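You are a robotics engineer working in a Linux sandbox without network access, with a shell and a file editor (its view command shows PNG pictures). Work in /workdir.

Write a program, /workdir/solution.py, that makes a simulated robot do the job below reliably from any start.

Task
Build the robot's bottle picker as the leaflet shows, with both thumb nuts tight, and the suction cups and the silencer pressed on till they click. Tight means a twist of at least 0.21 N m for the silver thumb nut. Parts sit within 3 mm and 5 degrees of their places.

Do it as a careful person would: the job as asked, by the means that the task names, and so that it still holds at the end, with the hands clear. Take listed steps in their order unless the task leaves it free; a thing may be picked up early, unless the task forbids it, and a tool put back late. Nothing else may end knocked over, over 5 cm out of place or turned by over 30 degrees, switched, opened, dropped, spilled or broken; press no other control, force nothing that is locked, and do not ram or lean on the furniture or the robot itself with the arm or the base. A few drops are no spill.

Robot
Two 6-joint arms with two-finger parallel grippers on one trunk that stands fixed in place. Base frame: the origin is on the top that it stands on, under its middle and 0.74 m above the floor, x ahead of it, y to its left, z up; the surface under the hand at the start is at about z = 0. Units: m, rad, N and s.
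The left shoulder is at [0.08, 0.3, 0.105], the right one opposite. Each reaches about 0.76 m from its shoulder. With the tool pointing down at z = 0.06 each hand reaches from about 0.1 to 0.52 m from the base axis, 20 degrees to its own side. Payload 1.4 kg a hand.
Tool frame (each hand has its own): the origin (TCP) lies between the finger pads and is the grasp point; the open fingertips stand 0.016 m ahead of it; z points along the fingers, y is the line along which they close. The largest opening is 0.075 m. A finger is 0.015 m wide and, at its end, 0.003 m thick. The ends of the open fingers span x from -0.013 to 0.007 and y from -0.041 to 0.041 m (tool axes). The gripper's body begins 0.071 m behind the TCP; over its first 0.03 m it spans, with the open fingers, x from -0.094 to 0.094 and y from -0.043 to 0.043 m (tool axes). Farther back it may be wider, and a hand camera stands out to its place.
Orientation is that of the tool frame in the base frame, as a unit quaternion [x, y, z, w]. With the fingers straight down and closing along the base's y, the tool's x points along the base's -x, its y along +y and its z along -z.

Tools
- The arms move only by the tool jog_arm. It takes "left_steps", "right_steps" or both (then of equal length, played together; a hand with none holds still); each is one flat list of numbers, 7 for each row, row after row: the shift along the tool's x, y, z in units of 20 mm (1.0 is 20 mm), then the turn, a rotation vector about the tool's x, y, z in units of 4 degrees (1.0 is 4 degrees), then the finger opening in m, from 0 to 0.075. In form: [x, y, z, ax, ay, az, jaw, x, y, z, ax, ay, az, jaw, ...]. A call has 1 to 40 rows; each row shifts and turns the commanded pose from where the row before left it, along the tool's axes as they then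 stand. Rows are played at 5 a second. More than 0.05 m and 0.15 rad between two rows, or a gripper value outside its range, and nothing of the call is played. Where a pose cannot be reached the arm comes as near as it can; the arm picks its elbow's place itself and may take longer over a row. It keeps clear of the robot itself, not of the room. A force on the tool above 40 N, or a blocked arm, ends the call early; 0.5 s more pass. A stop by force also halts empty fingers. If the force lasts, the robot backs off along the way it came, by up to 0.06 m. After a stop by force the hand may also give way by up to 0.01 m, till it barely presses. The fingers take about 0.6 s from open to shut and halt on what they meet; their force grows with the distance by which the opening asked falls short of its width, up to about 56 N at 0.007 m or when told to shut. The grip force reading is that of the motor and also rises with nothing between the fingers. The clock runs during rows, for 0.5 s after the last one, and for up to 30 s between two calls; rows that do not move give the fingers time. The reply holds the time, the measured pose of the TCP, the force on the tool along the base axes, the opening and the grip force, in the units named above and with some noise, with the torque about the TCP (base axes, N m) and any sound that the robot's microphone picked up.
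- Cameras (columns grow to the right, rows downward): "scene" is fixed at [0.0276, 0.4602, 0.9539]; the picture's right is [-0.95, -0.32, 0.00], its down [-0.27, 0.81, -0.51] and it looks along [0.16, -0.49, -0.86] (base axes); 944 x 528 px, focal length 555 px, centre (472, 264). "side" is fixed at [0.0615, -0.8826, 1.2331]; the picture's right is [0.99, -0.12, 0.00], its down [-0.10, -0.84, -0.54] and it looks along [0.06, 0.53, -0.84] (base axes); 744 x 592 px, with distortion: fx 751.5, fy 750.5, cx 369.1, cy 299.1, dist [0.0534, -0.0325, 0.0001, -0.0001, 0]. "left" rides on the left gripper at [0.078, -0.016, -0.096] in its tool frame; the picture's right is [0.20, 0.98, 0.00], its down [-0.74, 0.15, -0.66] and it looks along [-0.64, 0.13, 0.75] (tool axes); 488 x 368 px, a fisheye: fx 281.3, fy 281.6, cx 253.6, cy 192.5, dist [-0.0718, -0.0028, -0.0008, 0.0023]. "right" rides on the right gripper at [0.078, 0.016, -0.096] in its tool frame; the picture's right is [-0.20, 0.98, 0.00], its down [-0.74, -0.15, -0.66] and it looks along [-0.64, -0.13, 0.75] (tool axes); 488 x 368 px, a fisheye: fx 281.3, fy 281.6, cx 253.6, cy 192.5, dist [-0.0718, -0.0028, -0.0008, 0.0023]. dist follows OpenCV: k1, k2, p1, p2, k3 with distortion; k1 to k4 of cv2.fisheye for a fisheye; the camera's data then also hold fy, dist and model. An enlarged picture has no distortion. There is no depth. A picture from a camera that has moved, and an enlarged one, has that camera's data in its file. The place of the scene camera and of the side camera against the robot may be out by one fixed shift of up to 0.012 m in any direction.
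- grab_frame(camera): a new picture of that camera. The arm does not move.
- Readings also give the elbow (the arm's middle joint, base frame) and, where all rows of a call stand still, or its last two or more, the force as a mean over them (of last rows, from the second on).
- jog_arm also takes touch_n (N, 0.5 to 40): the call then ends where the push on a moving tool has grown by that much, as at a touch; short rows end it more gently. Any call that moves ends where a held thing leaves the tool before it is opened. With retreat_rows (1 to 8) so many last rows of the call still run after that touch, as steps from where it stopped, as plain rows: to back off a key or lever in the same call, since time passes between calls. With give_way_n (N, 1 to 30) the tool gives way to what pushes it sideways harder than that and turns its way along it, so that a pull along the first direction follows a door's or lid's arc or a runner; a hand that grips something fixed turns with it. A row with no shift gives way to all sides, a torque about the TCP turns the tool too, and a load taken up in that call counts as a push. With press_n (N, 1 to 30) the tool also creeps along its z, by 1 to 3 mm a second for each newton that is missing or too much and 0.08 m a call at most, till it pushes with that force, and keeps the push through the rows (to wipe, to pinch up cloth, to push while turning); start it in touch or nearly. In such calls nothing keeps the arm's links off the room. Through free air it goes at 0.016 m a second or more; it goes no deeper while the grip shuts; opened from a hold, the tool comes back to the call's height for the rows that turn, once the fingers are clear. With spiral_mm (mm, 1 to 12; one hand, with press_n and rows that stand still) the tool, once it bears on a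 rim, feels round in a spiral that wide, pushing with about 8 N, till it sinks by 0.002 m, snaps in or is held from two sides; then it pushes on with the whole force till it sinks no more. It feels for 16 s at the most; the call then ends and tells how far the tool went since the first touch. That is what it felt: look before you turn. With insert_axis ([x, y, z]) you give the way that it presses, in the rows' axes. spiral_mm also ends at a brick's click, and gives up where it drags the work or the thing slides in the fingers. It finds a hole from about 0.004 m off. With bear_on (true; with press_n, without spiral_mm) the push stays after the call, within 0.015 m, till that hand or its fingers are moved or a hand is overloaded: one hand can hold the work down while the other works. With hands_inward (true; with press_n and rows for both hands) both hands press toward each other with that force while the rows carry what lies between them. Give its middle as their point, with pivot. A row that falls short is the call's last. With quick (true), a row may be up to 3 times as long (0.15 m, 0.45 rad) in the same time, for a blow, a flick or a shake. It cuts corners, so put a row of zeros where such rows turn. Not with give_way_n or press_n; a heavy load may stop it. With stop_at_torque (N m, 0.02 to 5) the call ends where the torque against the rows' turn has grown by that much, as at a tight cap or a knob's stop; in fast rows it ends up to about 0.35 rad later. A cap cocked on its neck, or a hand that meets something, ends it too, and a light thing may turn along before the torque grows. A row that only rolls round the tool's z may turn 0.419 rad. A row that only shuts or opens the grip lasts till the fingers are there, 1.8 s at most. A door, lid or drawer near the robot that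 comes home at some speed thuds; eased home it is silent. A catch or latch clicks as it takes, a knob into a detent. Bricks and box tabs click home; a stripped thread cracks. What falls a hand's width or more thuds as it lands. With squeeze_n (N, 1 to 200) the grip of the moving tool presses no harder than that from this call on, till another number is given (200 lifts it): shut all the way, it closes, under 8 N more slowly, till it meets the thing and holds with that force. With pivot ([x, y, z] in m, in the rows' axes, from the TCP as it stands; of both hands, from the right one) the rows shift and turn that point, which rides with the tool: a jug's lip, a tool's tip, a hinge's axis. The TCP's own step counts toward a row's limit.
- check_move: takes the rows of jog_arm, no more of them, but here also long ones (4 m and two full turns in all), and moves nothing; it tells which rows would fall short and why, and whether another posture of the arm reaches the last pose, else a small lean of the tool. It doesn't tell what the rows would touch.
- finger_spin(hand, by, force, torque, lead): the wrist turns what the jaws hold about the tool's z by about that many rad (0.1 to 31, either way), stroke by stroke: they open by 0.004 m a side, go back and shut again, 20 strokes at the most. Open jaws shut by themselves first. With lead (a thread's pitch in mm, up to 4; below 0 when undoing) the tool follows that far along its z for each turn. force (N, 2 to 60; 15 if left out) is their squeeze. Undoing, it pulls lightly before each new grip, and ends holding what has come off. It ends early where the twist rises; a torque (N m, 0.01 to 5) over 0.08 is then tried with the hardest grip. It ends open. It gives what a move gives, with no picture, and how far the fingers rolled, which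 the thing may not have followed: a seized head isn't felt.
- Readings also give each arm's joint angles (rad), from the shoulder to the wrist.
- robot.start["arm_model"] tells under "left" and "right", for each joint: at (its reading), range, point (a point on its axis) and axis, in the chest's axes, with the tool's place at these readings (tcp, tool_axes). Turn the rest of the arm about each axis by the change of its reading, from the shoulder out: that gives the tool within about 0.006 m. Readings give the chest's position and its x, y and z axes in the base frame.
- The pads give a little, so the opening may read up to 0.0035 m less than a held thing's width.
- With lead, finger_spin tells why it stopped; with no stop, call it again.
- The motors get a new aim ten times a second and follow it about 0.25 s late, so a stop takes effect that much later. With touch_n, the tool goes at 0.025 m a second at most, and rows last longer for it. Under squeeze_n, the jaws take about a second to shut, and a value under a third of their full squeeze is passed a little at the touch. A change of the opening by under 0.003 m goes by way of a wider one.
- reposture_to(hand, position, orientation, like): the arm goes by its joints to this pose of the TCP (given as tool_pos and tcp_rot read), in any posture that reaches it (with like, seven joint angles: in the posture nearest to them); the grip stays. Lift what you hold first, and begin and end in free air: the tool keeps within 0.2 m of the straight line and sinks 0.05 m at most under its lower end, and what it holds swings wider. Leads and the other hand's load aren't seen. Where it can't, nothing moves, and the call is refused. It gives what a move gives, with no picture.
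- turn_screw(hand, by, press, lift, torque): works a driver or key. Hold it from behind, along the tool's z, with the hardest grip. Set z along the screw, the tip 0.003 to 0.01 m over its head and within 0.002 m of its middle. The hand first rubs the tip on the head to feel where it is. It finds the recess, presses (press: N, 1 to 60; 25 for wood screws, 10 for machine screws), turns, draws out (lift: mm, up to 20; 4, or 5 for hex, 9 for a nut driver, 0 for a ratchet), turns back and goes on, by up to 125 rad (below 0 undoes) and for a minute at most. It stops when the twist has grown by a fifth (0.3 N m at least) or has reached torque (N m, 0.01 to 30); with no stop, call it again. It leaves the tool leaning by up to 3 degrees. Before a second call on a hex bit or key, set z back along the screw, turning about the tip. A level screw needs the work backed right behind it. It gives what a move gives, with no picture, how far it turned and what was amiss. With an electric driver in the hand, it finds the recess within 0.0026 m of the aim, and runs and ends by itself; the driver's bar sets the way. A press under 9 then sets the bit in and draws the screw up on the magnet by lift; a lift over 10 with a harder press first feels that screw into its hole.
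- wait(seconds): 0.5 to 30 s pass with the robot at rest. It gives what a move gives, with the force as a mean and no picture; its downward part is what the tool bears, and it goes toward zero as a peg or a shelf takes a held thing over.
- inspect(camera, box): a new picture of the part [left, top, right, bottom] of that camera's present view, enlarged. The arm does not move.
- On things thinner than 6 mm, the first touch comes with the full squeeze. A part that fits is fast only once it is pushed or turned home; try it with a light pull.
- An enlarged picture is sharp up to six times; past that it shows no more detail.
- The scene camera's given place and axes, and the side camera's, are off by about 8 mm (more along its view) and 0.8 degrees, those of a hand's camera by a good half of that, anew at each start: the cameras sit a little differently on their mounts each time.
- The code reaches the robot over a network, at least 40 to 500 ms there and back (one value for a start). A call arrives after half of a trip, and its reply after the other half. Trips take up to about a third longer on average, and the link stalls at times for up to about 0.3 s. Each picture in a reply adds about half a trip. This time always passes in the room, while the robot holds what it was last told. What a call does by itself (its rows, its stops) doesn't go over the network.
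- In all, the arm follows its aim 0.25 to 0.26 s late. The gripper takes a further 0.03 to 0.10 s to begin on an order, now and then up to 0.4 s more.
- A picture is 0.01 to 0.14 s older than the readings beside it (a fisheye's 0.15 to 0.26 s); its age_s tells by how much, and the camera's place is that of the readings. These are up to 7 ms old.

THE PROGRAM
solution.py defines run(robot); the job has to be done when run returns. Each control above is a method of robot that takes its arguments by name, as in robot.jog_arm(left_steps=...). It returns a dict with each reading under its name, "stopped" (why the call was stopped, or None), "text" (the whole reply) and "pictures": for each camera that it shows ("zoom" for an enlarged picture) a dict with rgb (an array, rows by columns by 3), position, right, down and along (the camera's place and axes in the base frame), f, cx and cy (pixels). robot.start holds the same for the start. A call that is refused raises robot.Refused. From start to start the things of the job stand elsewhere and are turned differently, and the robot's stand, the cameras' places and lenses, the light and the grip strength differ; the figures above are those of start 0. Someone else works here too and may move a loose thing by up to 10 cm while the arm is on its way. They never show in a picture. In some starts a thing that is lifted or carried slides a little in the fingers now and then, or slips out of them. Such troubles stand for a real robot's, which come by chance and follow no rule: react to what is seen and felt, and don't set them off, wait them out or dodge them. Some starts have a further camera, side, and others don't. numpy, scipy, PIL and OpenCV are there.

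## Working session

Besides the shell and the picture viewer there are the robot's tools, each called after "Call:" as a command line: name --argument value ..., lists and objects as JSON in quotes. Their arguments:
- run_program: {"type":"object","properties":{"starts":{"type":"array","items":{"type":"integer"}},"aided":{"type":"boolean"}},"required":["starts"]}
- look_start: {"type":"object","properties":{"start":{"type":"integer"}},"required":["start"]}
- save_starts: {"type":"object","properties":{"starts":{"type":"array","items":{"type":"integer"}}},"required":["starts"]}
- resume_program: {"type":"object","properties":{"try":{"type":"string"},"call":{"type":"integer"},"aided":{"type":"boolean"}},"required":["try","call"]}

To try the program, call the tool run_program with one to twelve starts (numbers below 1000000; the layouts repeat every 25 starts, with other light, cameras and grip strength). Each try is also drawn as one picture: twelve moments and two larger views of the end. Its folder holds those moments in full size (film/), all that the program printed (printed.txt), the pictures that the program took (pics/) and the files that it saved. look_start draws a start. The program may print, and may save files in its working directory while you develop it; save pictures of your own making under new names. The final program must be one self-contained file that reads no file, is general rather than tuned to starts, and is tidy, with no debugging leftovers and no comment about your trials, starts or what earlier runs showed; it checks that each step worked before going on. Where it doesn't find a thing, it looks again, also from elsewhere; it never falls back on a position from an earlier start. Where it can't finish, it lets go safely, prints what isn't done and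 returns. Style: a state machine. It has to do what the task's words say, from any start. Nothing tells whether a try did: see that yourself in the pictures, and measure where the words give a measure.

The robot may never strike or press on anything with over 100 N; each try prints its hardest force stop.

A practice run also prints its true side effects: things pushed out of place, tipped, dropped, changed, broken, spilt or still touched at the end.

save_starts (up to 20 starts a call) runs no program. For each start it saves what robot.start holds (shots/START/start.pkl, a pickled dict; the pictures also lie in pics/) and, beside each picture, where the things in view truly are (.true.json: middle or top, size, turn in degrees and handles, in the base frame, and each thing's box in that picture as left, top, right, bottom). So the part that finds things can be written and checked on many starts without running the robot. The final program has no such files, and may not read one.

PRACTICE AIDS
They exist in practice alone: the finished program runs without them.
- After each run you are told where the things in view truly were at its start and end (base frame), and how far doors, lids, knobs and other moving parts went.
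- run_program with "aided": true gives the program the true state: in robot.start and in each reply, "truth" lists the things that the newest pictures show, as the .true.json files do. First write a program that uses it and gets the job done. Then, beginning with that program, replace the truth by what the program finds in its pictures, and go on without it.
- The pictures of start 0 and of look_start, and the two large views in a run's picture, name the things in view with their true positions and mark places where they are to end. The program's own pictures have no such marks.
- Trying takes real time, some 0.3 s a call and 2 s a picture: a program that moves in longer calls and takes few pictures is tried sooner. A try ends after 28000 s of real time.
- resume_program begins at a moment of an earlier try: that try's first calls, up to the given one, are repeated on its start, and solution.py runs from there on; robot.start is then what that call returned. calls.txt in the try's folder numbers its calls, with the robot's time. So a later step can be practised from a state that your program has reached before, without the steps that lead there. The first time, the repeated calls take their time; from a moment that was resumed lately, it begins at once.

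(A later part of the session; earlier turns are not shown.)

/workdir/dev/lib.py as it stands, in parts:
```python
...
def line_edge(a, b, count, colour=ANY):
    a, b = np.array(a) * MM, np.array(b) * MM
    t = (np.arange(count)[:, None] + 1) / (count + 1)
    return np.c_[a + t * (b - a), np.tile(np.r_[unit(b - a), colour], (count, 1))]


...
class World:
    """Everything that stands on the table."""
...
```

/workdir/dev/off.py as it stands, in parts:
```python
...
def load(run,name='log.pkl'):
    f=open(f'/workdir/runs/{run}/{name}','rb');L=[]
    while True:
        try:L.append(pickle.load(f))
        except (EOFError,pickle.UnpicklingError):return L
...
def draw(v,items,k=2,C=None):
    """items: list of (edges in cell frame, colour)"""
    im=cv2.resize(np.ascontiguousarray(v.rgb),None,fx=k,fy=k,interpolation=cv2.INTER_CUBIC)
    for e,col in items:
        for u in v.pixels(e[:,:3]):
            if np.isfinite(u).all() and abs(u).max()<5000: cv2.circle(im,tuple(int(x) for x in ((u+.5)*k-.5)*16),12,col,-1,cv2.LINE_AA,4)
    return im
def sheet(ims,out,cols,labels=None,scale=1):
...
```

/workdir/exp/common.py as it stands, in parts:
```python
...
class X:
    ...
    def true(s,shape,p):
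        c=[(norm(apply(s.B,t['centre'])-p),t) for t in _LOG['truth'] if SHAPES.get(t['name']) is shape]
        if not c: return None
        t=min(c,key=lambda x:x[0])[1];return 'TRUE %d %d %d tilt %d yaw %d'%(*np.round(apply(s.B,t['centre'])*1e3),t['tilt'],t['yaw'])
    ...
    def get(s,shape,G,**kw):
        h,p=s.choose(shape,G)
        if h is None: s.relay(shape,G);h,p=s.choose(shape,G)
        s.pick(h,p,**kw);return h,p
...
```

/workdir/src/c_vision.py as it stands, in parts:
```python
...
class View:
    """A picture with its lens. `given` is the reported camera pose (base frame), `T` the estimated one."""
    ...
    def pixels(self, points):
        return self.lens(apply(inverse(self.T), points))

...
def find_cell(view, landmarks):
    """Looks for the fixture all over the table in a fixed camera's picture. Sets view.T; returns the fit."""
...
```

```bash
cd /workdir && cat src/d_hand.py src/e_world.py
```

```text
# ---------------------------------------------------------------------------------------------- arms
# Joint angles are base yaw, shoulder, elbow, wrist pitch, wrist tilt and roll; all zero with the upper
# arm upright, the forearm level and the fingers down.

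FINGERS_DOWN = np.diag([-1.0, 1.0, -1.0])
LINKS = np.array([(20, 0, 0), (0, 0, 264), (245, 0, 60), (0, 0, -74), (0, 0, 0), (-44, 0, -166.3)]) * MM
JOINTS = ((rot_z, 2), (rot_y, 1), (rot_y, 1), (rot_y, 1), (rot_x, 0), (rot_z, 2))
JOINT_LOW = np.array([-2.55, -1.52, -1.25, -3.09, -1.52, -2.05])
JOINT_HIGH = np.array([2.55, 2.05, 1.47, -0.035, 1.52, 2.05])
LINK_WEIGHTS = np.array([0, 8, 9, 7, 0, 8])
WIDE_OPEN = 0.075


def tool_pose(position, yaw=0.0, lean=0.0):
    """Fingers down with the camera behind; a positive lean tips them forward, away from the camera."""
    return pose(rot_z(yaw) @ rot_y(-lean) @ FINGERS_DOWN, position)


def arm_chain(angles):
    """The tool pose, the joint positions (and the TCP) and the joint axes, from the shoulder's base."""
    R, points, axes = np.eye(3), [np.zeros(3)], []
    for (rotation, axis), link, angle in zip(JOINTS, LINKS, angles):
        axes.append(R[:, axis])
        R = R @ rotation(angle)
        points.append(points[-1] + R @ link)
    return pose(R @ FINGERS_DOWN, points[-1]), np.array(points), np.array(axes)


def arm_angles(T):
    """Inverse of arm_chain. A pose that is too far away gives an elbow beyond its limit."""
    R = T[:3, :3] @ FINGERS_DOWN
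    wrist = T[:3, 3] - R @ LINKS[5]
    yaw = np.arctan2(wrist[1], wrist[0])
    M = rot_z(-yaw) @ R
    pitch = np.arctan2(M[0, 2], M[2, 2])
    out = np.hypot(wrist[0], wrist[1]) - LINKS[0, 0] - LINKS[3, 2] * np.sin(pitch)
    high = wrist[2] - LINKS[3, 2] * np.cos(pitch)
    span, upper, fore = np.hypot(out, high), LINKS[1, 2], np.hypot(LINKS[2, 0], LINKS[2, 2])
    at_shoulder = np.arccos(min(1, (upper ** 2 + span ** 2 - fore ** 2) / (2 * upper * span)))
    at_elbow = np.arccos(min(1, max(-1, (upper ** 2 + fore ** 2 - span ** 2) / (2 * upper * fore))))
    shoulder = np.arctan2(out, high) - at_shoulder
    elbow = np.pi - at_elbow - np.arctan2(LINKS[2, 0], LINKS[2, 2])
    return np.array([yaw, shoulder, elbow, pitch - shoulder - elbow,
                     np.arctan2(-M[1, 2], np.hypot(M[1, 0], M[1, 1])), np.arctan2(M[1, 0], M[1, 1])])


def gravity_torques(angles):
    _, points, axes = arm_chain(angles)
    moments = np.cumsum((LINK_WEIGHTS[:, None] * (points[:-1] + points[1:]) / 2)[::-1], 0)[::-1]
    levers = moments - np.cumsum(LINK_WEIGHTS[::-1])[::-1, None] * points[:-1]
    return levers[:, 0] * axes[:, 1] - levers[:, 1] * axes[:, 0]


class ArmModel:
    """Maps an arm's readings to where its hand truly is, learnt from what its camera sees.

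    Parameters: joint offsets (6), twist of the base (6), twist of the camera mount (6), joint sag (6).
    """
    SIGMA = np.r_[0.02, 0.02, 0.03, 0.07, 0.05, 0.05, 0.012, 0.012, 0.02, 0.02, 0.02, 0.01,
                  [0.007] * 3, [0.006] * 3, 1e-6, 0.001, 0.002, 0.005, 0.005, 1e-6]
    SAG = np.array([0, 0.0008, 0.0025, 0.009, 0.004, 0])

    def __init__(self, base, mount):
        self.first_base, self.first_mount = base, mount
        self.sightings, self.mount_sightings = [], []
        self.spread = np.diag(self.SIGMA)
        self.use(np.zeros(len(self.SIGMA)))

    def use(self, x):
        self.x, self.offsets, self.sag = x, x[:6], self.SAG + x[18:]
        self.base, self.mount = self.first_base @ twist(x[6:12]), self.first_mount @ twist(x[12:18])

    def true_angles(self, angles):
        return angles + self.offsets + self.sag * gravity_torques(angles)

    def tool(self, angles):
        return self.base @ arm_chain(self.true_angles(angles))[0]

    def angles(self, T):
        true = arm_angles(inverse(self.base) @ T)
        return true - self.offsets - self.sag * gravity_torques(true - self.offsets)

    def margin(self, T):
        """How far the tightest joint is from its limit at a pose."""
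        angles = self.angles(T)
        stretch = arm_angles(inverse(self.base) @ T)[2] - JOINT_LOW[2] - 0.2
        return min((angles - JOINT_LOW).min(), (JOINT_HIGH - angles).min(), stretch)

    @staticmethod
    def weights(information, turn, move):
        covariance = np.linalg.inv(information + np.eye(6)) + np.diag([turn ** 2] * 3 + [move ** 2] * 3)
        return np.linalg.cholesky(np.linalg.inv(covariance)).T

    def add_sighting(self, angles, camera, information):
        self.sightings.append((angles, gravity_torques(angles), inverse(camera),
                               self.weights(information, 0.002, 0.5 * MM)))

    def add_mount(self, mount, information):
        self.mount_sightings.append((inverse(mount), self.weights(information, 0.002, 0.3 * MM)))

    def misfits(self):
        return [weights @ untwist(camera @ self.base @ arm_chain(angles + self.offsets + self.sag * load)[0]
                                  @ self.mount) for angles, load, camera, weights in self.sightings]

    def solve(self):
        def residuals(x):
            self.use(x)
            seen = [r / (1 + r @ r / 25) ** 0.35 for r in self.misfits()]
            mounts = [weights @ untwist(mount @ self.mount) for mount, weights in self.mount_sightings]
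            return np.concatenate([x / self.SIGMA] + seen + mounts)

        solution = least_squares(residuals, self.x, x_scale=self.SIGMA, max_nfev=12, ftol=1e-3)
        self.spread = np.linalg.cholesky(np.linalg.inv(solution.jac.T @ solution.jac)).T
        self.use(solution.x)

    def doubt(self, angles):
        """The likely error of the camera's direction and of its place at these readings."""
        x, camera, errors = self.x, inverse(self.tool(angles) @ self.mount), []
        for change in self.spread:
            self.use(x + 0.01 * change)
            errors.append(untwist(camera @ self.tool(angles) @ self.mount) / 0.01)
        self.use(x)
        errors = norm(np.transpose(errors))
        return errors[:3].max(), errors[3:].max()


class Hand:
    """One arm with its gripper and camera. All poses that it takes and gives are true ones."""

    def __init__(self, link, name, base):
        self.link, self.name = link, name
        self.side = 1 if name == "left" else -1
        joints = np.array(link.reading["arm_model"][name]["point"])
        self.root = shift(*(np.r_[joints[0, :2], joints[1, 2]] + link.reading["chest position"]).round(3))
        self.lens = View(link.reading["pictures"][name])
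        self.model = ArmModel(base @ self.root, inverse(self.read_pose) @ self.lens.given)
        self.aim, self.jaw = self.read_pose, WIDE_OPEN
        self.held, self.hold = None, None
        self.trim = np.eye(4)

    def read(self, key):
        return np.array(self.link.reading[f"{self.name}_{key}"])

    @property
    def read_pose(self):
        return pose(Rotation.from_quat(self.read("tcp_rot")).as_matrix(), self.read("tool_pos"))

    @property
    def angles(self):
        return arm_angles(inverse(self.root) @ self.read_pose)

    @property
    def T(self):
        """The tool's pose: the arm model, trimmed by the last sight of the fixture from nearby."""
        return self.trim @ self.model.tool(self.angles)

    @property
    def goal(self):
        return self.trim @ self.model.tool(arm_angles(inverse(self.root) @ self.aim))

    @property
    def opening(self):
        return float(self.read("width"))

    def aims(self, path, step):
        """The poses, as the robot reads them, that lead from the present aim along a path in small steps."""
        aims = [self.aim]
        for T in path:
            start, goal = aims[-1], self.root @ arm_chain(self.model.angles(inverse(self.trim) @ T))[0]
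            whole = untwist(inverse(start) @ goal)
            count = int(max(norm(whole[:3]) / 0.145, norm(whole[3:]) / step)) + 1
            aims += [blend(start, goal, (k + 1) / count) for k in range(count)]
        return aims

    def move(self, *path, jaw=None, step=0.03, rest=0, **options):
        """Plays a path, then `rest` still rows. Returns why it was stopped, or None."""
        self.jaw = self.jaw if jaw is None else float(np.clip(jaw, 0, WIDE_OPEN))
        aims, stopped = self.aims(path, step), None
        aims += aims[-1:] * rest
        while len(aims) > 1 and not stopped:
            played, aims = aims[:41], aims[40:]
            changes = [untwist(inverse(a) @ b) for a, b in zip(played, played[1:])]
            steps = [float(v) for x in changes for v in (*(x[3:] / 0.02), *(x[:3] / (4 * DEG)), self.jaw)]
            stopped = self.link.call("jog_arm", **{self.name + "_steps": steps}, **options)["stopped"]
            self.aim = played[-1]
            if stopped:
                reached = inverse(self.read_pose)
                self.aim = min((blend(a, b, t) for a, b in zip(played, played[1:]) for t in np.linspace(0, 1, 13)),
                               key=lambda T: norm(untwist(reached @ T) * (0.1, 0.1, 0.1, 1, 1, 1)))
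        lag = untwist(inverse(self.aim) @ self.read_pose)
        if "press_n" in options:
            self.aim = pose(self.aim[:3, :3], self.read("tool_pos"))
        elif norm(lag[:3]) > 3 * DEG or norm(lag[3:]) > 12 * MM:
            self.aim = self.read_pose
        return stopped

    def resync(self):
        """In free air the hand rests near its aim: draws the reckoned aim towards the reading."""
        self.aim = blend(self.aim, self.read_pose, 0.3)

    def look(self, point=None, span=None):
        """A picture of the hand camera: the whole view, or `span` metres round a point enlarged."""
        self.lens.T = self.T @ self.model.mount
        view = self.link.picture(self.name, self.lens, point, span)
        view.T = self.lens.T
        return view

    def solids(self):
        """The gripper, as it hides things from its own camera."""
        T = self.T
        return [solid.at(T) for solid in gripper_solids(self.opening)]


class Link:
    """The connection to the robot: keeps the newest readings and what was heard."""

    def __init__(self, robot):
        self.robot, self.reading, self.heard = robot, robot.start, ""

    def call(self, name, **arguments):
        reply = getattr(self.robot, name)(**arguments)
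        if "left_tool_pos" in reply:
            self.reading = reply
        return reply

    def picture(self, camera, lens, point=None, span=None):
        if point is None:
            return View(self.call("grab_frame", camera=camera)["pictures"][camera])
        half = np.minimum(lens.scale(point) * span / 2, lens.size / 2 - 1)
        middle = np.clip(lens.pixels(point), half, lens.size - half)
        corners = [int(round(v)) for v in (*(middle - half), *(middle + half))]
        return View(self.call("inspect", camera=camera, box=corners)["pictures"]["zoom"])
# ----------------------------------------------------------------------------------- the table's state

class Part:
    """A loose or fitted part and where it is believed to be."""

    def __init__(self, shape, T):
        self.shape, self.fitted, self.failures = shape, False, 0
        self.put(T)

    def put(self, T):
        self.T, self.solids = T, [solid.at(T) for solid in self.shape.solids]
        self.middle = apply(T, UP * self.shape.height / 2)
        self.upright = T[2, 2] > 0.97


class World:
    """Everything that stands on the table."""

    def __init__(self):
        self.keeper = Part(KEEPER, KEEPER_REST)
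        self.parts, self.fixed = [self.keeper], FIXTURE_SOLIDS + [LEAFLET]

    def add_robot(self, base):
        stands = [rod((0, 0, 0), (0, 0, 0.1), 0.06), rod((0, 0, 0.05), (-0.16, 0, 0.55), 0.04)]
        for y in (-0.3, 0.3):
            stands += [box((22, 98), (y / MM - 103, y / MM + 103), (0, 22)), rod((0.06, y, 0), (0.06, y, 0.15), 0.06)]
        self.fixed = FIXTURE_SOLIDS + [LEAFLET] + [solid.at(base) for solid in stands]

    def solids(self, but=()):
        return self.fixed + [solid for part in self.parts if part not in but for solid in part.solids]

    def landmarks(self, eye, screens=()):
        """Visible edges of what stands in a known place."""
        solids = list(screens) + self.solids()
        edges = fixture_edges(eye)
        tables = [edges[~hidden(edges[:, :3], eye, solids)]]
        for part in self.parts:
            if part.fitted or part is self.keeper:
                others = [solid for solid in solids if solid not in part.solids]
                tables.append(place_edges(part.T, seen_edges(part.shape, part.T, eye, others)))
        return np.vstack(tables)

    def clearance(self, points, but=(), floor=0.0):
        """The distance, up to 0.03, from points to the nearest thing or to a floor."""
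        gap = min(0.03, points[:, 2].min() - floor)
        low, high = points.min(0), points.max(0)
        for solid in self.solids(but):
            if (solid.low < high + max(gap, 0)).all() and (solid.high > low - max(gap, 0)).all():
                gap = min(gap, solid.distance(points).min())
        return gap


class Trouble(Exception):
    """A step did not work out."""


def ease(hand, T, margin=0.04):
    """T, leaning away from the shoulder as little as it takes to be within reach."""
    out = T[:2, 3] - hand.model.base[:2, 3]
    axis = unit(np.array([out[1], -out[0], 0]))
    for lean in np.arange(0, 70, 2) * DEG:
        leaning = turned(T, rot_exp(axis * lean))
        if hand.model.margin(leaning) > margin:
            return leaning
    return None


def sweep(hand, A, B, height):
    """Poses from A up to a height, round the shoulder and down to B; None if out of reach."""
    centre = hand.model.base[:3, 3] * (1, 1, 0)

    def polar(T):
        x, y, z = T[:3, 3] - centre
        tilt = swing(UP, rot_z(-np.arctan2(y, x)) @ -T[:3, 2])
        level = tilt.T @ rot_z(-np.arctan2(y, x)) @ T[:3, :3] @ FINGERS_DOWN
        return np.array([np.arctan2(y, x), np.hypot(x, y), z, *rot_log(tilt)[:2], np.arctan2(level[1, 0], level[0, 0])])

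    def cartesian(p):
        return pose(rot_z(p[0]) @ rot_exp([p[3], p[4], 0]) @ rot_z(p[5]) @ FINGERS_DOWN,
                    centre + rot_z(p[0]) @ (p[1], 0, p[2]))

    corners = np.array([polar(A), polar(A), polar(B), polar(B)])
    corners[1:3, 2] = np.maximum(corners[1:3, 2], height)
    margin = min(0.04, hand.model.margin(A), hand.model.margin(B)) - 0.005
    legs = []
    for a, b in zip(corners, corners[1:]):
        d = b - a
        length = max(norm(d[:3] * (max(a[1], b[1]), 1, 1.5)) / 0.04, norm([d[3], d[4], d[0] + d[5]]) / 0.13)
        count = int(np.ceil(length - 1e-6))
        legs.append([ease(hand, cartesian(a + d * t), margin) for t in np.linspace(0, 1, count + 1)])
    return None if any(T is None for leg in legs for T in leg) else legs


def travel(world, hand, T, jaw=None, rest=1):
    """Moves a hand, with what it holds, over everything on the table to a pose."""
    points = gripper_points(hand.opening)
    if hand.held:
        points = np.vstack([points, apply(hand.hold, hand.held.shape.points)])
    elif jaw is not None:
        points = np.vstack([points, gripper_points(jaw)[:2 * len(FINGER_POINTS)]])

    def room(leg, floor=0.0):
        leg = leg + [blend(a, b, 0.5) for a, b in zip(leg, leg[1:])]
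        return min(world.clearance(apply(P, points), [hand.held], floor) for P in leg)

    start, ways = hand.goal, []
    for height in np.arange(0.09, 0.32, 0.015):
        legs = sweep(hand, start, T, height)
        if legs:
            spare = min(room(legs[0]) - min(room([start]) - 3 * MM, 6 * MM), room(legs[1], STEM.height) - 0.018,
                        room(legs[2]) - min(room([T]) - 3 * MM, 6 * MM))
            ways.append((spare, legs))
            if spare >= 0:
                break
    spare, legs = max(ways, key=lambda way: way[0], default=(-1, None))
    if spare < -5 * MM:
        raise Trouble(f"no free way for the {hand.name} hand")
    path = legs[0][1:] + legs[1][len(legs[0]) == 1:] + legs[2][len(legs[2]) == 1:]
    stopped = hand.move(*path, jaw=jaw, step=0.048, rest=rest)
    if stopped:
        raise Trouble(f"the {hand.name} hand was stopped on its way: {stopped}")
    hand.resync()


def sight(world, hand, point=None, span=None):
    """Takes a picture and fixes the camera's place on the fixture. Returns the view and whether that worked."""
    hand.trim = np.eye(4)
    view, screens = hand.look(point, span), hand.solids()
    if hand.held:
        screens += [solid.at(hand.T @ hand.hold) for solid in hand.held.shape.solids]
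    guess, (turn, move) = view.T, hand.model.doubt(hand.angles)
    fit = locate_camera(view, lambda eye: world.landmarks(eye, screens), turn + 0.003, move + MM)
    good = fit.count > 45 and fit.support > 0.6
    dbg("sight", hand.name, fit.count, fit.support, untwist(inverse(guess) @ view.T) / MM)
    if good:
        hand.model.add_sighting(hand.angles, view.T, fit.information)
    else:
        view.T = guess
    keep("view", T=view.T)
    return view, good


def calibrate(world, hand):
    """Teaches the arm model: first the camera against the fingers, then the arm against the fixture."""
    model = hand.model
    for jaw in (0.06, 0.02):
        hand.move(jaw=jaw, rest=4)
        view, outline = hand.look(apply(hand.T, (0, 0, -0.01)), 0.1), finger_edges(hand.opening)
        view.T = model.first_mount
        fit = locate_camera(view, lambda eye: outline, 0.007, 0.006)
        dbg("mount", fit.count, fit.support, untwist(inverse(model.first_mount) @ view.T) / MM)
        if fit.support > 0.6:
            model.add_mount(view.T, fit.information)
    model.solve()
    marks, posts = world.landmarks(UP)[:, :3], []
    for x, y, z, roll in itertools.product((-0.17, -0.1, -0.03), np.arange(-0.3, 0.41, 0.05), (0.12, 0.15), (-1, 0, 1)):
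        T = tool_pose((x, y, z), np.arctan2(y - model.base[1, 3], x - model.base[0, 3]) + 1.1 * roll)
        if model.margin(T) > 0.03 and world.clearance(apply(T, gripper_points(0.02))) > 0.025:
            hand.lens.T = T @ model.mount
            pixels = hand.lens.pixels(marks)
            posts.append(((hand.lens.inside(pixels, 25) & (pixels[:, 1] < hand.lens.centre[1])).sum(), T))
    posts = [T for count, T in sorted(posts, key=lambda post: -post[0]) if count > 0.4 * max(p[0] for p in posts)]
    angles, chosen = np.array([model.angles(T) for T in posts]) * (2, 1, 1, 1, 1, 0.5), [0]
    for _ in range(5):
        chosen.append(norm(angles[:, None] - angles[chosen]).min(1).argmax())
    views = []
    for k in [0] + sorted(chosen[1:], key=lambda k: angles[k, 5]):
        travel(world, hand, ease(hand, posts[k]))
        views.append(sight(world, hand)[0])
        model.solve()
    dbg("model", model.x / MM)
    if len(model.sightings) < 3:
        raise Trouble(f"the {hand.name} camera does not find the fixture")
    return views


def park(world, hand):
    base = hand.model.base[:3, 3] * (1, 1, 0)
    yaw = hand.side * 1.45
    T = ease(hand, tool_pose(base + rot_z(yaw) @ (0.26, 0, 0.15), yaw))
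    if norm(hand.T[:3, 3] - T[:3, 3]) > 0.03:
        travel(world, hand, T, rest=0)
```

```bash
cd /workdir && cat exp/common.py exp/e5.py exp/e6.py
```

```text
SHAPES={'cup stem':STEM,'suction cup':CUP,'silver thumb nut':NUT,'exhaust silencer':SILENCER,'keeper plate':KEEPER}
class X:
    def __init__(s,robot,names=('left','right')):
        s.link=Link(robot);s.world=w=World()
        kp=np.array([t for t in robot.start['truth'] if 'keeper' in t['name']][0]['centre']);s.B=shift(-kp[0]-.105,-kp[1],0)
        v=View(robot.start['pictures']['scene']);find_cell(v,w.landmarks);base=v.T@inverse(v.given)
        base=pose(rot_z(rot_log(base)[2]),base[:3,3]*(1,1,0))
        w.add_robot(s.B)
        s.hands={n:Hand(s.link,n,base) for n in('left','right')}
        for t in robot.start['truth']:
            sh=SHAPES.get(t['name'])
            if sh and sh is not KEEPER and t['tilt']<5: w.parts.append(Part(sh,s.B@shift(*t['centre'][:2],t['foot_top_z'][0])))
        park(w,s.hands['right'])
        for n in ('left','right'):
            if n in names: calibrate(w,s.hands[n])
            park(w,s.hands[n])
    def true(s,shape,p):
        c=[(norm(apply(s.B,t['centre'])-p),t) for t in _LOG['truth'] if SHAPES.get(t['name']) is shape]
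        if not c: return None
        t=min(c,key=lambda x:x[0])[1];return 'TRUE %d %d %d tilt %d yaw %d'%(*np.round(apply(s.B,t['centre'])*1e3),t['tilt'],t['yaw'])
    def state(s,h,tag,part=None):
        dbg(tag,h.name[0],(h.T[:3,3]*1e3).round(1),'lag',((h.read_pose-h.aim)[:3,3]*1e3).round(1),'F',h.read('force'),'Mz',h.read('ft_torque')[2],'w',h.opening*1e3,s.true(part.shape,(h.T@h.hold)[:3,3] if h.held else part.middle) if part else '')
    def plan_grasp(s,h,part,grip=None):
        best=None;sh=part.shape
        for yaw in ((-np.pi/2,np.pi/2) if sh is KEEPER else np.arange(0,360,15)*DEG):
            T=tool_pose(part.T[:3,3]+UP*(grip or sh.grip),yaw);m=min(h.model.margin(T),h.model.margin(shift(z=.035)@T))
            if m<.03:continue
            P=apply(T,gripper_points(sh.width+.014));P[:,2]=np.maximum(P[:,2],.012);c=s.world.clearance(P,[part])
            sc=min(c,.008)*100+min(m,.3)-.05*abs(h.model.angles(T)[5])
            if c>.002 and(best is None or sc>best[0]):best=(sc,T)
    def plan_place(s,h,hold,G,sh):
        best=None
        for yaw in ((0,np.pi) if sh is KEEPER else np.arange(0,360,15)*DEG):
            T=G@pose(rot_z(yaw))@inverse(hold);m=min(h.model.margin(T),h.model.margin(shift(z=.025)@T))
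            if m<.03:continue
            P=apply(T,gripper_points(sh.width+.008));c=s.world.clearance(P,[h.held])
            sc=min(c,.008)*100+min(m,.3)-.05*abs(h.model.angles(T)[5])
            if c>.0 and(best is None or sc>best[0]):best=(sc,T)
    def choose(s,shape,G,names=('left','right')):
        for n in names:
            h=s.hands[n]
            for p in s.world.parts:
                if p.shape is shape and not p.fitted:
                    T=s.plan_grasp(h,p)
                    if T is not None and s.plan_place(h,inverse(T)@p.T,G,shape) is not None: return h,p
        return None,None
    def pick(s,h,part,grip=None,squeeze=200):
        w=s.world;sh=part.shape
        for o in s.hands.values():
            if o is not h: park(w,o)
        T=s.plan_grasp(h,part,grip);up=shift(z=sh.height-(grip or sh.grip)+.026)
        travel(w,h,ease(h,up@T),jaw=min(.075,sh.width+.03),rest=2)
        if sh is KEEPER:
            v,ok=sight(w,h);h.trim=v.T@inverse(h.T@h.model.mount);P=part.T
        else:
            h.trim=np.eye(4);v=h.look(part.middle,.08)
            P,fit=locate_part(v,sh,part.T,(.01,.01,1e-4,.02,.02,.002),h.solids()+w.solids([part]),.012);keep('part',T=v.T,P=P,shape=sh.name)
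            dbg('locate',sh.name,fit.count,fit.support,untwist(inverse(part.T)@P)*1e3)
        T=shift(*(P[:3,3]-part.T[:3,3]))@T;part.put(shift(*P[:3,3]))
        h.move(ease(h,up@T),ease(h,up@T),T,jaw=sh.width+.014,step=.012,rest=1);s.state(h,'down',part)
        h.move(jaw=0,rest=3,squeeze_n=squeeze);h.held=part;h.hold=inverse(h.T)@part.T;h.hold[1,3]=0;s.state(h,'shut',part)
    def hover(s,h,G,height):
        w=s.world;part=h.held;sh=part.shape
        T=s.plan_place(h,h.hold,G,sh);part.put(shift(5,5,5))
        travel(w,h,ease(h,shift(z=height)@T),rest=2);s.state(h,'hover',part)
        v,ok=sight(w,h,*(() if sh is KEEPER else(apply(h.T@h.hold,UP*sh.height*.2),.11)));h.trim=v.T@inverse(h.T@h.model.mount)
        g=h.T@h.hold
        if sh is not KEEPER: g=g@pose(rot_z(np.arctan2(*(inverse(h.hold)[:2,0][::-1]))))
        P,fit=locate_part(v,sh,g,(.03,.03,.03,.003,.003,.002) if sh is KEEPER else(.01,.05,1e-4,.003,.001,.001),h.solids(),.004);keep('part',T=v.T,P=P,shape=sh.name)
        dbg('held',sh.name,fit.count,fit.support,untwist(inverse(g)@P)*1e3,'mid',apply(P,UP*sh.height/2)*1e3,s.true(sh,P[:3,3]))
        h.hold=inverse(h.T)@P
        R=swing(P[:3,2],UP)@P[:3,:3]
        if sh is KEEPER:R=rot_z(0 if R[0,0]>0 else np.pi)
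        return pose(R,G[:3,3])@inverse(h.hold)
    def release(s,h,G,extra=.008,fitted=True):
        part=h.held;h.move(jaw=part.shape.width+extra,rest=3);h.held=None;part.put(G);part.fitted=fitted
        h.move(ease(h,shift(z=part.shape.height-part.shape.grip+.03)@h.goal),step=.015,rest=1);h.look(part.middle,.1);s.state(h,'released',part)
    def relay(s,shape,G):
        for n,o in(('left','right'),('right','left')):
            h,b=s.hands[n],s.hands[o]
            for p in s.world.parts:
                if p.shape is shape and not p.fitted and s.plan_grasp(h,p) is not None:
                    hold=inverse(s.plan_grasp(h,p))@p.T
                    for x,y in itertools.product((.16,.14,.12,.23),(0,.03,-.03,.06,-.06)):
                        S=s.B@shift(x,y,0);q=Part(shape,S)
                        if s.world.clearance(apply(S,shape.points)*(1,1,0)+(0,0,.014),[p])>.012 and s.plan_grasp(b,q) is not None and s.plan_place(h,hold,S,shape) is not None:
                            s.pick(h,p);T=s.hover(h,S,.015);h.move(shift(z=-.003)@T,step=.004,touch_n=4);s.state(h,'set',p);s.release(h,S,.014,False);return
        raise Trouble('no relay')
    def get(s,shape,G,**kw):
        h,p=s.choose(shape,G)
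        if h is None: s.relay(shape,G);h,p=s.choose(shape,G)
        s.pick(h,p,**kw);return h,p
    def stem(s,y):
        G=shift(0,y*MM,32*MM);h,p=s.get(STEM,G);T=s.hover(h,G,.025)
        h.move(shift(z=.018)@T,shift(z=.018)@T,shift(z=-.003)@T,step=.004,touch_n=6);s.state(h,'touch %.1f'%((h.T[2,3]-T[2,3])*1e3),p)
        if h.T[2,3]-T[2,3]>.003:
            h.move(rest=10,press_n=8,spiral_mm=4);s.state(h,'spiral %.1f'%((h.T[2,3]-T[2,3])*1e3),p)
            h.move(rest=3);s.state(h,'rest',p)
        s.release(h,G)
def spin(s,h,p,angle,drop=0,**kw):
    A=h.goal;c=(A@h.hold)[:3,3];n=int(abs(angle)/.13)+1
    return h.move(*[shift(z=-drop*(k+1)/n)@turned(A,rot_z(angle*(k+1)/n),c) for k in range(n)],**kw)
def run(robot):
    import os;print(os.getcwd(),os.listdir('.'),os.path.exists('/workdir/src'))
    s=X(robot);cy=round(-s.B[1,3],2)
    def d(h,T):return ' %.1f'%((h.T[2,3]-T[2,3])*1e3)
    if cy==-.05:
        G=shift(.06,0,.0343);h,p=s.get(SILENCER,G);T=s.hover(h,G,.022)
        h.move(shift(z=.015)@T,shift(z=.015)@T,shift(z=-.003)@T,step=.004,touch_n=6);s.state(h,'touch'+d(h,T),p)
        for k in range(8):
            st=h.move(shift(z=-.0015)@h.goal,rest=2);s.state(h,'push'+d(h,T),p)
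            if st or h.read('force')[2]>30:break
        s.release(h,G)
        for y in(-25,-75): s.stem(y)
        for y,grip in((-25,.024),(-75,.019)):
            G=shift(0,y*MM,.0773);h,p=s.get(CUP,G,grip=grip);T=s.hover(h,G,.025)
            h.move(shift(z=.015)@T,shift(z=.015)@T,shift(z=-.003)@T,step=.004,touch_n=6);s.state(h,'touch'+d(h,T),p)
            if y==-25:
              for k in range(8):
                st=h.move(shift(z=-.0015)@h.goal,rest=2);s.state(h,'push'+d(h,T),p)
                if st or h.read('force')[2]>30:break
            else:
                h.move(rest=10,press_n=25,spiral_mm=4);s.state(h,'spiral'+d(h,T),p)
                h.move(rest=3);s.state(h,'rest',p)
            s.release(h,G)
    elif cy==-.15:
        G=shift(0,.175,.049);h,p=s.get(NUT,G);T=s.hover(h,G,.035)
        h.move(shift(z=.022)@T,shift(z=.022)@T,shift(z=.005)@T,step=.004,touch_n=4);s.state(h,'touch'+d(h,T),p);h.look(G[:3,3]+UP*.02,.08)
        for k in range(4):
            s.link.call('finger_spin',hand=h.name,by=15,force=20,torque=.35,lead=1.25);h.aim=h.read_pose;s.state(h,'fspin'+d(h,T),p);h.look(G[:3,3]+UP*.02,.08)
    elif cy==.15:
        G=shift(0,.175,.049);h,p=s.get(NUT,G);T=s.hover(h,G,.035)
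        h.move(shift(z=.022)@T,shift(z=.022)@T,shift(z=.005)@T,step=.004,touch_n=4);s.state(h,'touch'+d(h,T),p);h.look(G[:3,3]+UP*.02,.08)
        for k in range(6):
            a=-1.8-h.angles[5]
            st=spin(s,h,p,a,-a/2/np.pi*.00125,stop_at_torque=.3);s.state(h,'spin %.1f'%a+d(h,T),p)
            h.move(jaw=.04,rest=2);spin(s,h,p,3.6);s.state(h,'back',p);h.move(jaw=0,rest=2);s.state(h,'shut',p)
        h.look(G[:3,3]+UP*.02,.08)
    else:
        for y in HOLES[::-1]: s.stem(y)
        G=shift(z=.049);h,p=s.get(KEEPER,G);T=s.hover(h,G,.052)
        h.move(shift(z=.042)@T,shift(z=.042)@T,shift(z=-.003)@T,step=.004,touch_n=6);s.state(h,'touch'+d(h,T),p);h.look()
        if h.T[2,3]-T[2,3]>.003:
            h.move(rest=10,press_n=8,spiral_mm=4);s.state(h,'spiral'+d(h,T),p)
        s.release(h,G)
def run(robot):
    s=X(robot);w=s.world
    for n,h in s.hands.items():
        base=h.model.base[:3,3]*(1,1,0);seen={}
        for az,r,roll in((1.45,.26,0),(1.1,.36,-1.2),(.6,.36,0),(.3,.38,1.2),(0,.36,0),(-.1,.38,-1.3),(-.6,.36,0),(-.7,.38,1.2),(-.9,.3,-.9),(-.5,.2,0)):
            az*=h.side;roll*=h.side
            T=ease(h,tool_pose(base+rot_z(az)@(r,0,.16),az+roll))
            if w.clearance(apply(T,gripper_points(.01)))<.02:continue
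            travel(w,h,T,jaw=.012,rest=2);v,ok=sight(w,h);keep('survey',T=v.T,ok=ok,hand=n,tool=v.T@inverse(h.model.mount),opening=h.opening,bases=[x.model.base for x in s.hands.values()],angles=h.angles)
            h.trim=v.T@inverse(h.T@h.model.mount)
            for k,t in enumerate(robot.start['truth']):
                c=apply(s.B,t['centre'])
                if 'keeper' not in t['name'] and v.inside(v.pixels(c),25) and norm(c-v.eye)<.42 and not hidden(c[None],v.eye,h.solids())[0] and seen.get(k,0)<(3 if t['tilt']>5 else 1):
                    z=h.look(c+np.random.randn(3)*.006,.12);keep('cand',T=z.T,t=t,c=c,tool=h.T,opening=h.opening);seen[k]=seen.get(k,0)+1
            h.trim=np.eye(4)
        P=sorted([p for p in w.parts if p.shape is not KEEPER],key=lambda p:h.side*np.arctan2(*(p.middle-base)[1::-1]))
        for p in P:
            az=np.arctan2(*(p.middle-base)[1::-1])
            for roll in((-1,0,1) if az*h.side>.7 else(.5,)):
                T=tool_pose(p.T[:3,3]+UP*(p.shape.height+.026),az+roll)
                if h.model.margin(T)<.04 or w.clearance(apply(T,gripper_points(.06)),[p])<.008:continue
                travel(w,h,T,jaw=.06,rest=2);v=h.look(p.middle,.08);keep('hover',T=v.T,P=p.T,shape=p.shape.name,hand=n,angles=h.angles,tool=h.T,opening=h.opening)
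        keep('model',hand=n,x=h.model.x,base=h.model.first_base,mount=h.model.first_mount,sightings=h.model.sightings,ms=h.model.mount_sightings)
        park(w,h)
```

```bash
cd /workdir && for f in build devlog off show sv t12 t13 tr; do echo "#### $f"; cat dev/$f.py; done; ls runs shots
```

```text
#### build
"""build.py [files...]: core + harness + experiment files;  build.py dev: whole program with harness;  build.py final"""
import sys,glob,re,ast
src=sorted(glob.glob('/workdir/src/*.py'));a=sys.argv[1:]
text='\n\n'.join(open(f).read() for f in src)
if a==['final']:
    lines=text.split('\n');drop=set()
    for n in ast.walk(ast.parse(text)):
        if isinstance(n,ast.Expr) and isinstance(n.value,ast.Call) and getattr(n.value.func,'id','') in('dbg','keep'):drop|=set(range(n.lineno-1,n.end_lineno))
    out='\n'.join(l for i,l in enumerate(lines) if i not in drop)
else:
    out=text+open('/workdir/dev/devlog.py').read()+''.join('\n'+open('/workdir/'+f).read() for f in a if f not in('dev','lib'))+'\n_run=run\ndef run(robot): _run(Logged(robot))\n'
open('/workdir/dev/lib.py','w').write(text+'\nnp.set_printoptions(precision=2,suppress=True,linewidth=200)\ndef dbg(*a):pass\ndef keep(*a,**k):pass\n')
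if a!=['lib']:
    G={};code=compile(out,'solution.py','exec');exec(code,G)
    import dis,builtins
    def walk(c):
        for i in dis.get_instructions(c):
            if i.opname=='LOAD_GLOBAL' and i.argval not in G and not hasattr(builtins,i.argval): print('UNDEFINED',i.argval,'in',c.co_name)
        for k in c.co_consts:
            if hasattr(k,'co_code'): walk(k)
    walk(code);open('/workdir/solution.py','w').write(out)
#### devlog

# ---- development harness
import pickle as _pk, time as _tm
np.set_printoptions(precision=2, suppress=True, linewidth=200)
cv2.setNumThreads(1)
_LOG = {}
def dbg(*a):
    if 'f' not in _LOG: _LOG['f'] = open('dbg.txt', 'w')
    print('[%d]' % _LOG.get('n', 0), *[round(float(x), 2) if isinstance(x, (float, np.floating)) else x for x in a], file=_LOG['f'], flush=True)
def keep(tag, **kw):
    if 'k' not in _LOG: _LOG['k'] = open('keep.pkl', 'wb')
    _pk.dump((_LOG.get('n', 0), tag, kw), _LOG['k']); _LOG['k'].flush()
_STD = ('t:', 'left_', 'right_', 'chest', 'left joints', 'right joints', 'taken')
class Logged:
    def __init__(s, robot):
        s.r = robot; s.start = robot.start; s.Refused = robot.Refused; s.f = open('log.pkl', 'wb'); _LOG['n'] = 0; s.put('start', {}, robot.start)
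    def put(s, name, kw, r):
        d = {k: v for k, v in r.items() if k != 'pictures'}
        d['pictures'] = {c: {k: v for k, v in p.items() if k != 'rgb'} for c, p in r.get('pictures', {}).items()}
        if 'truth' in r: _LOG['truth'] = r['truth']
        _pk.dump((_LOG['n'], name, kw, d, None, _tm.time()), s.f); s.f.flush()
        odd = [l for l in r['text'].split('\n') if not l.startswith(_STD) and 'times; it has' not in l]
        if odd or r.get('stopped'): dbg('   >>', name, {k: v for k, v in kw.items() if 'steps' not in k}, odd)
    def __getattr__(s, name):
        def f(**kw):
            _LOG['n'] += 1; r = getattr(s.r, name)(**kw); s.put(name, kw, r); return r
        return f
#### off
"""offline helpers"""
import sys,json,glob,os,pickle,time
sys.path.insert(0,'/workdir/dev')
from lib import *
from PIL import Image
def load(run,name='log.pkl'):
    f=open(f'/workdir/runs/{run}/{name}','rb');L=[]
    while True:
        try:L.append(pickle.load(f))
        except (EOFError,pickle.UnpicklingError):return L
def picture(f):
    d=json.load(open(f[:-4]+'.json'));d['rgb']=np.array(Image.open(f).convert('RGB'));return d
def view(f):
    v=View(picture(f));v.file=f;return v
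def files(run):
    return sorted([f for f in glob.glob(f'/workdir/runs/{run}/pics/*.png') if not os.path.basename(f).startswith('000')],key=lambda f:int(os.path.basename(f).split('_')[0]))
def views(run):
    L=load(run);fs=files(run);out=[];k=0
    for n,name,kw,d,tag,t in L:
        if 'left_tool_pos' in d: last=d
        if name in('grab_frame','inspect') and k<len(fs):
            v=view(fs[k]);k+=1;v.n=n;v.cam=kw['camera'];v.zoom=name=='inspect';v.read=last;v.truth=d.get('truth');out.append(v)
    return out
def start_of(run):
    s=load(run)[0][3]
    for c in s['pictures']: s['pictures'][c]['rgb']=picture(f'/workdir/runs/{run}/pics/000_{c}.png')['rgb']
    return s
class Fake:
    def __init__(s,start): s.start=start
def cell_truth(truth):
    kp=np.array([t for t in truth if 'keeper' in t['name']][0]['centre']);return shift(kp[0]+.105,kp[1],0)
def draw(v,items,k=2,C=None):
    """items: list of (edges in cell frame, colour)"""
    im=cv2.resize(np.ascontiguousarray(v.rgb),None,fx=k,fy=k,interpolation=cv2.INTER_CUBIC)
    for e,col in items:
        for u in v.pixels(e[:,:3]):
            if np.isfinite(u).all() and abs(u).max()<5000: cv2.circle(im,tuple(int(x) for x in ((u+.5)*k-.5)*16),12,col,-1,cv2.LINE_AA,4)
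    return im
def sheet(ims,out,cols,labels=None,scale=1):
    if scale!=1: ims=[cv2.resize(i,None,fx=scale,fy=scale,interpolation=cv2.INTER_AREA) for i in ims]
    h=max(i.shape[0] for i in ims);w=max(i.shape[1] for i in ims);M=np.zeros((h*((len(ims)+cols-1)//cols),w*cols,3),np.uint8)
    for k,i in enumerate(ims):
        i=np.ascontiguousarray(i).copy()
        if labels: cv2.putText(i,str(labels[k]),(3,14),0,.45,(0,0,0),3,cv2.LINE_AA);cv2.putText(i,str(labels[k]),(3,14),0,.45,(255,255,0),1,cv2.LINE_AA)
        M[k//cols*h:k//cols*h+i.shape[0],k%cols*w:k%cols*w+i.shape[1]]=i
    Image.fromarray(M).save(out)
#### show
"""show.py run cols scale calls...: pictures of those calls with the fits drawn in"""
from off import *
def show(run,calls,k=1):
    K=load(run,'keep.pkl') if os.path.exists(f'/workdir/runs/{run}/keep.pkl') else [];L=load(run);fs=files(run)
    idx=[n for n,name,*_ in L if name in('grab_frame','inspect')];S={s.name:s for s in(STEM,CUP,NUT,SILENCER,KEEPER,STUD)};ims=[]
    for c in calls:
        c=max(n for n in idx if n<=c);v=view(fs[idx.index(c)]);items=[]
        for n,tag,kw in K:
            if n==c and tag=='part':
                v.T=kw['T'];items.append((place_edges(kw['P'],seen_edges(S[kw['shape']],kw['P'],v.eye,[])),(0,255,0)))
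            if n==c and tag=='view' and 'edges' in kw:
                v.T=kw['T'];items.append((kw['edges'],(255,0,255)))
        ims.append(draw(v,items,k))
    return ims
if __name__=='__main__':
    ims=[];lab=[]
    for a in sys.argv[3:]:
        if '_' in a: run=a
        else: ims+=show(run,[int(a)]);lab.append(run+' '+a)
    sheet(ims,'/workdir/pics/m1.png',int(sys.argv[1]),lab,float(sys.argv[2]))
#### sv
from off import *
SH={'cup stem':STEM,'suction cup':CUP,'silver thumb nut':NUT,'exhaust silencer':SILENCER}
def items(st,tags):
    run=f'010_start{st}';K=load(run,'keep.pkl');L=load(run);fs=files(run);idx=[n for n,name,*_ in L if name in('grab_frame','inspect')];B=inverse(cell_truth(L[0][3]['truth']))
    for n,tag,kw in K:
        if tag in tags:
            v=view(fs[idx.index(n)]);v.T=kw['T'];v.kw=kw;v.n=n;v.B=B;v.G=[s.at(kw['tool']) for s in gripper_solids(kw['opening'])]
            v.truth=[(SH[t['name']],apply(B,t['centre']),t['tilt']) for t in L[0][3]['truth'] if t['name'] in SH];yield v
#### t12
from sv import *
ims=[];lab=[];good=[];t0=time.time();N=0
for st in (6,3,9,8,10):
    for v in items(st,['cand']):
        t=v.kw['t'];c=v.kw['c'];N+=1
        sc,sh,T=identify(v,[CUP] if 'suction' in t['name'] else [STEM,NUT,SILENCER],c+np.r_[np.random.randn(2)*.005,0],v.G+World().solids())
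        if sh is None: print(st,v.n,"none",v.scale(c),v.size);continue
        e=(apply(T,UP*sh.height/2)-c)*1e3;tilt=np.degrees(np.arccos(T[2,2]))
        if sh is not SH[t['name']] or abs(tilt-t['tilt'])>8 or sc<.55 or t['tilt']>5 or norm(e)>12:
            print(st,v.n,t['name'],t['tilt'],'->',sh.name,'%.2f tilt %d'%(sc,tilt),e.round(0),'d %.2f'%norm(c-v.eye))
            ims.append(draw(v,[(place_edges(T,seen_edges(sh,T,v.eye,[])),(0,255,0))],1));lab.append(f'{st} {v.n} {sc:.2f}')
        else: good.append((sh.name[-4:],round(sc,2)))
print(N,(time.time()-t0)/N,{k:np.percentile([s for n,s in good if n==k],[0,25,50,100]) for k in {n for n,_ in good}})
sheet(ims[:24],'pics/m1.png',6,lab,.5)
#### t13
from sv import *
v=[v for v in items(8,['cand']) if v.n==47][0];c=v.kw['c'];print(c,v.pixels(c),v.eye)
so=World().solids();T=refine(v,STEM,shift(*c[:2]),[],.02);print(T[:3,3],match(v,STEM,T,[]),[k for k,s in enumerate(v.G+so) if s.hides(c[None],v.eye)[0]],len(v.G+so))
# where is the leaflet?
ims=[]
for st,n in((8,46),(8,62),(3,52),(3,78),(3,73),(3,59)):
    v=[v for v in items(st,['survey']) if v.n==n][0];w=World();w.add_robot(v.B)
    g=np.stack(np.meshgrid(np.arange(0,488,2),np.arange(0,368,2)),-1).reshape(-1,2)
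    m=hidden(v.eye+v.rays(g),v.eye,v.G+w.solids()).reshape(184,244).astype(np.uint8);m=cv2.resize(m,(488,368),interpolation=0)
    im=v.rgb.copy();im[cv2.dilate(m,None)>m]=(0,255,255);ims.append(im)
sheet(ims,'pics/m1.png',3)
#### tr
"""changes of the truth along an aided run"""
from off import *
L=load(sys.argv[1]);pat=sys.argv[2] if len(sys.argv)>2 else '';a=int(sys.argv[3]) if len(sys.argv)>3 else 0;b=int(sys.argv[4]) if len(sys.argv)>4 else 9999
B=inverse(cell_truth(L[0][3]['truth']));old=None
for n,name,kw,d,_,t in L:
    cur={(t['name'],tuple(t['centre']),t['tilt']) for t in d.get('truth',[]) if pat in t['name']}
    if old is not None and a<=n<=b:
        for c in cur-old: print(n,name,c[0],apply(B,c[1])*1e3,c[2])
    old=cur|(old or set()) if False else cur
runs:
002_start0
003_start2
003_start3
004_start0
005_start0
005_start11
005_start6
006_start0
007_start0
008_start0
009_start0
009_start1
009_start6
009_start7
010_start10
010_start3
010_start6
010_start8
010_start9

shots:
0
1
10
11
2
3
4
5
6
7
8
9
```

View /workdir/start0/pics/000_scene.png

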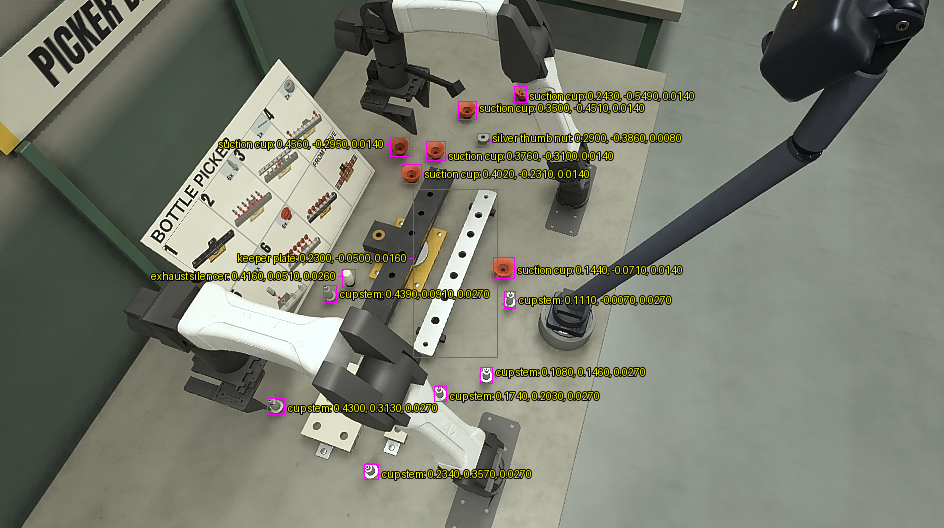

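```bash
cd /workdir && python3 dev/build.py lib && ls shots/0 shots/0/pics && cat > dev/t14.py <<'E'
from off import *
import collections
ims=[];lab=[];out={}
for st in range(12):
    s=pickle.load(open(f'/workdir/shots/{st}/start.pkl','rb'))
    tr={}
    for f in glob.glob(f'/workdir/shots/{st}/pics/*.true.json'):
        j=json.load(open(f));j=j if isinstance(j,list) else j.get('things',j)
        for t in j: tr[(t['name'],tuple(t.get('centre',t.get('top',[]))))]=t
    print(st,dict(collections.Counter(k[0] for k in tr)),list(s['pictures']))
    for c in('scene','side'):
        if c in s['pictures']:
            v=View(s['pictures'][c]);w=World();f=find_cell(v,w.landmarks);out[st,c]=v.T
pickle.dump(out,open('/workdir/dev/fixed_T.pkl','wb'))
E
time python3 dev/t14.py
```

```text
shots/0:
pics
start.pkl

shots/0/pics:
000_left.json
000_left.png
000_left.true.json
000_right.json
000_right.png
000_right.true.json
000_scene.json
000_scene.png
000_scene.true.json
000_side.json
000_side.png
000_side.true.json
0 {'cup stem': 6, 'keeper plate': 1, 'suction cup': 6, 'silver thumb nut': 2, 'exhaust silencer': 1} ['scene', 'right', 'left', 'side']
1 {'cup stem': 6, 'keeper plate': 1, 'suction cup': 6, 'silver thumb nut': 2, 'exhaust silencer': 1} ['scene', 'right', 'left', 'side']
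2 {'cup stem': 6, 'keeper plate': 1, 'suction cup': 6, 'silver thumb nut': 2, 'exhaust silencer': 1} ['scene', 'right', 'left', 'side']
3 {'cup stem': 6, 'keeper plate': 1, 'suction cup': 6, 'silver thumb nut': 2, 'exhaust silencer': 1} ['scene', 'right', 'left', 'side']
4 {'cup stem': 6, 'keeper plate': 1, 'suction cup': 6, 'silver thumb nut': 2, 'exhaust silencer': 1} ['scene', 'right', 'left', 'side']
5 {'cup stem': 6, 'keeper plate': 1, 'suction cup': 6, 'silver thumb nut': 2, 'exhaust silencer': 1} ['scene', 'right', 'left', 'side']
6 {'cup stem': 6, 'keeper plate': 1, 'suction cup': 6, 'silver thumb nut': 2, 'exhaust silencer': 1} ['scene', 'right', 'left', 'side']
7 {'cup stem': 6, 'keeper plate': 1, 'suction cup': 6, 'silver thumb nut': 2, 'exhaust silencer': 1} ['scene', 'right', 'left', 'side']
8 {'cup stem': 6, 'keeper plate': 1, 'suction cup': 6, 'silver thumb nut': 2, 'exhaust silencer': 1} ['scene', 'right', 'left', 'side']
9 {'cup stem': 6, 'keeper plate': 1, 'suction cup': 6, 'silver thumb nut': 2, 'exhaust silencer': 1} ['scene', 'right', 'left', 'side']
10 {'cup stem': 6, 'keeper plate': 1, 'suction cup': 6, 'silver thumb nut': 2, 'exhaust silencer': 1} ['scene', 'right', 'left', 'side']
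11 {'cup stem': 6, 'keeper plate': 1, 'suction cup': 6, 'silver thumb nut': 2, 'exhaust silencer': 1} ['scene', 'right', 'left', 'side']
real	0m53.921s
user	0m55.236s
sys	0m0.951s
```

```bash
cd /workdir && cat > dev/t15.py <<'E'
from off import *
TT=pickle.load(open('/workdir/dev/fixed_T.pkl','rb'))
def quad(x0,x1,z0,z1,y0,y1):
    c=[(x0,y0,z0),(x0,y1,z0),(x1,y1,z1),(x1,y0,z1)]
    return np.vstack([line_edge(a,b,40) for a,b in zip(c,c[1:]+c[:1])])
ims=[];lab=[]
for st,c in((0,'scene'),(3,'scene'),(8,'scene'),(0,'side'),(3,'side'),(8,'side')):
    s=pickle.load(open(f'/workdir/shots/{st}/start.pkl','rb'));v=View(s['pictures'][c]);v.T=TT[st,c]
    q=quad(180,304,0,268,-210,210);p=v.pixels(q[:,:3]);lo=np.maximum(p.min(0)-50,0).astype(int)*2;hi=(p.max(0)+50).astype(int)*2
    ims.append(draw(v,[(q,(255,0,255))],2)[lo[1]:hi[1],lo[0]:hi[0]]);lab.append(f'{st} {c} {lo//2}')
sheet(ims,'pics/m1.png',3,lab,.75)
E
python3 dev/t15.py
```

```text
(no output)
```

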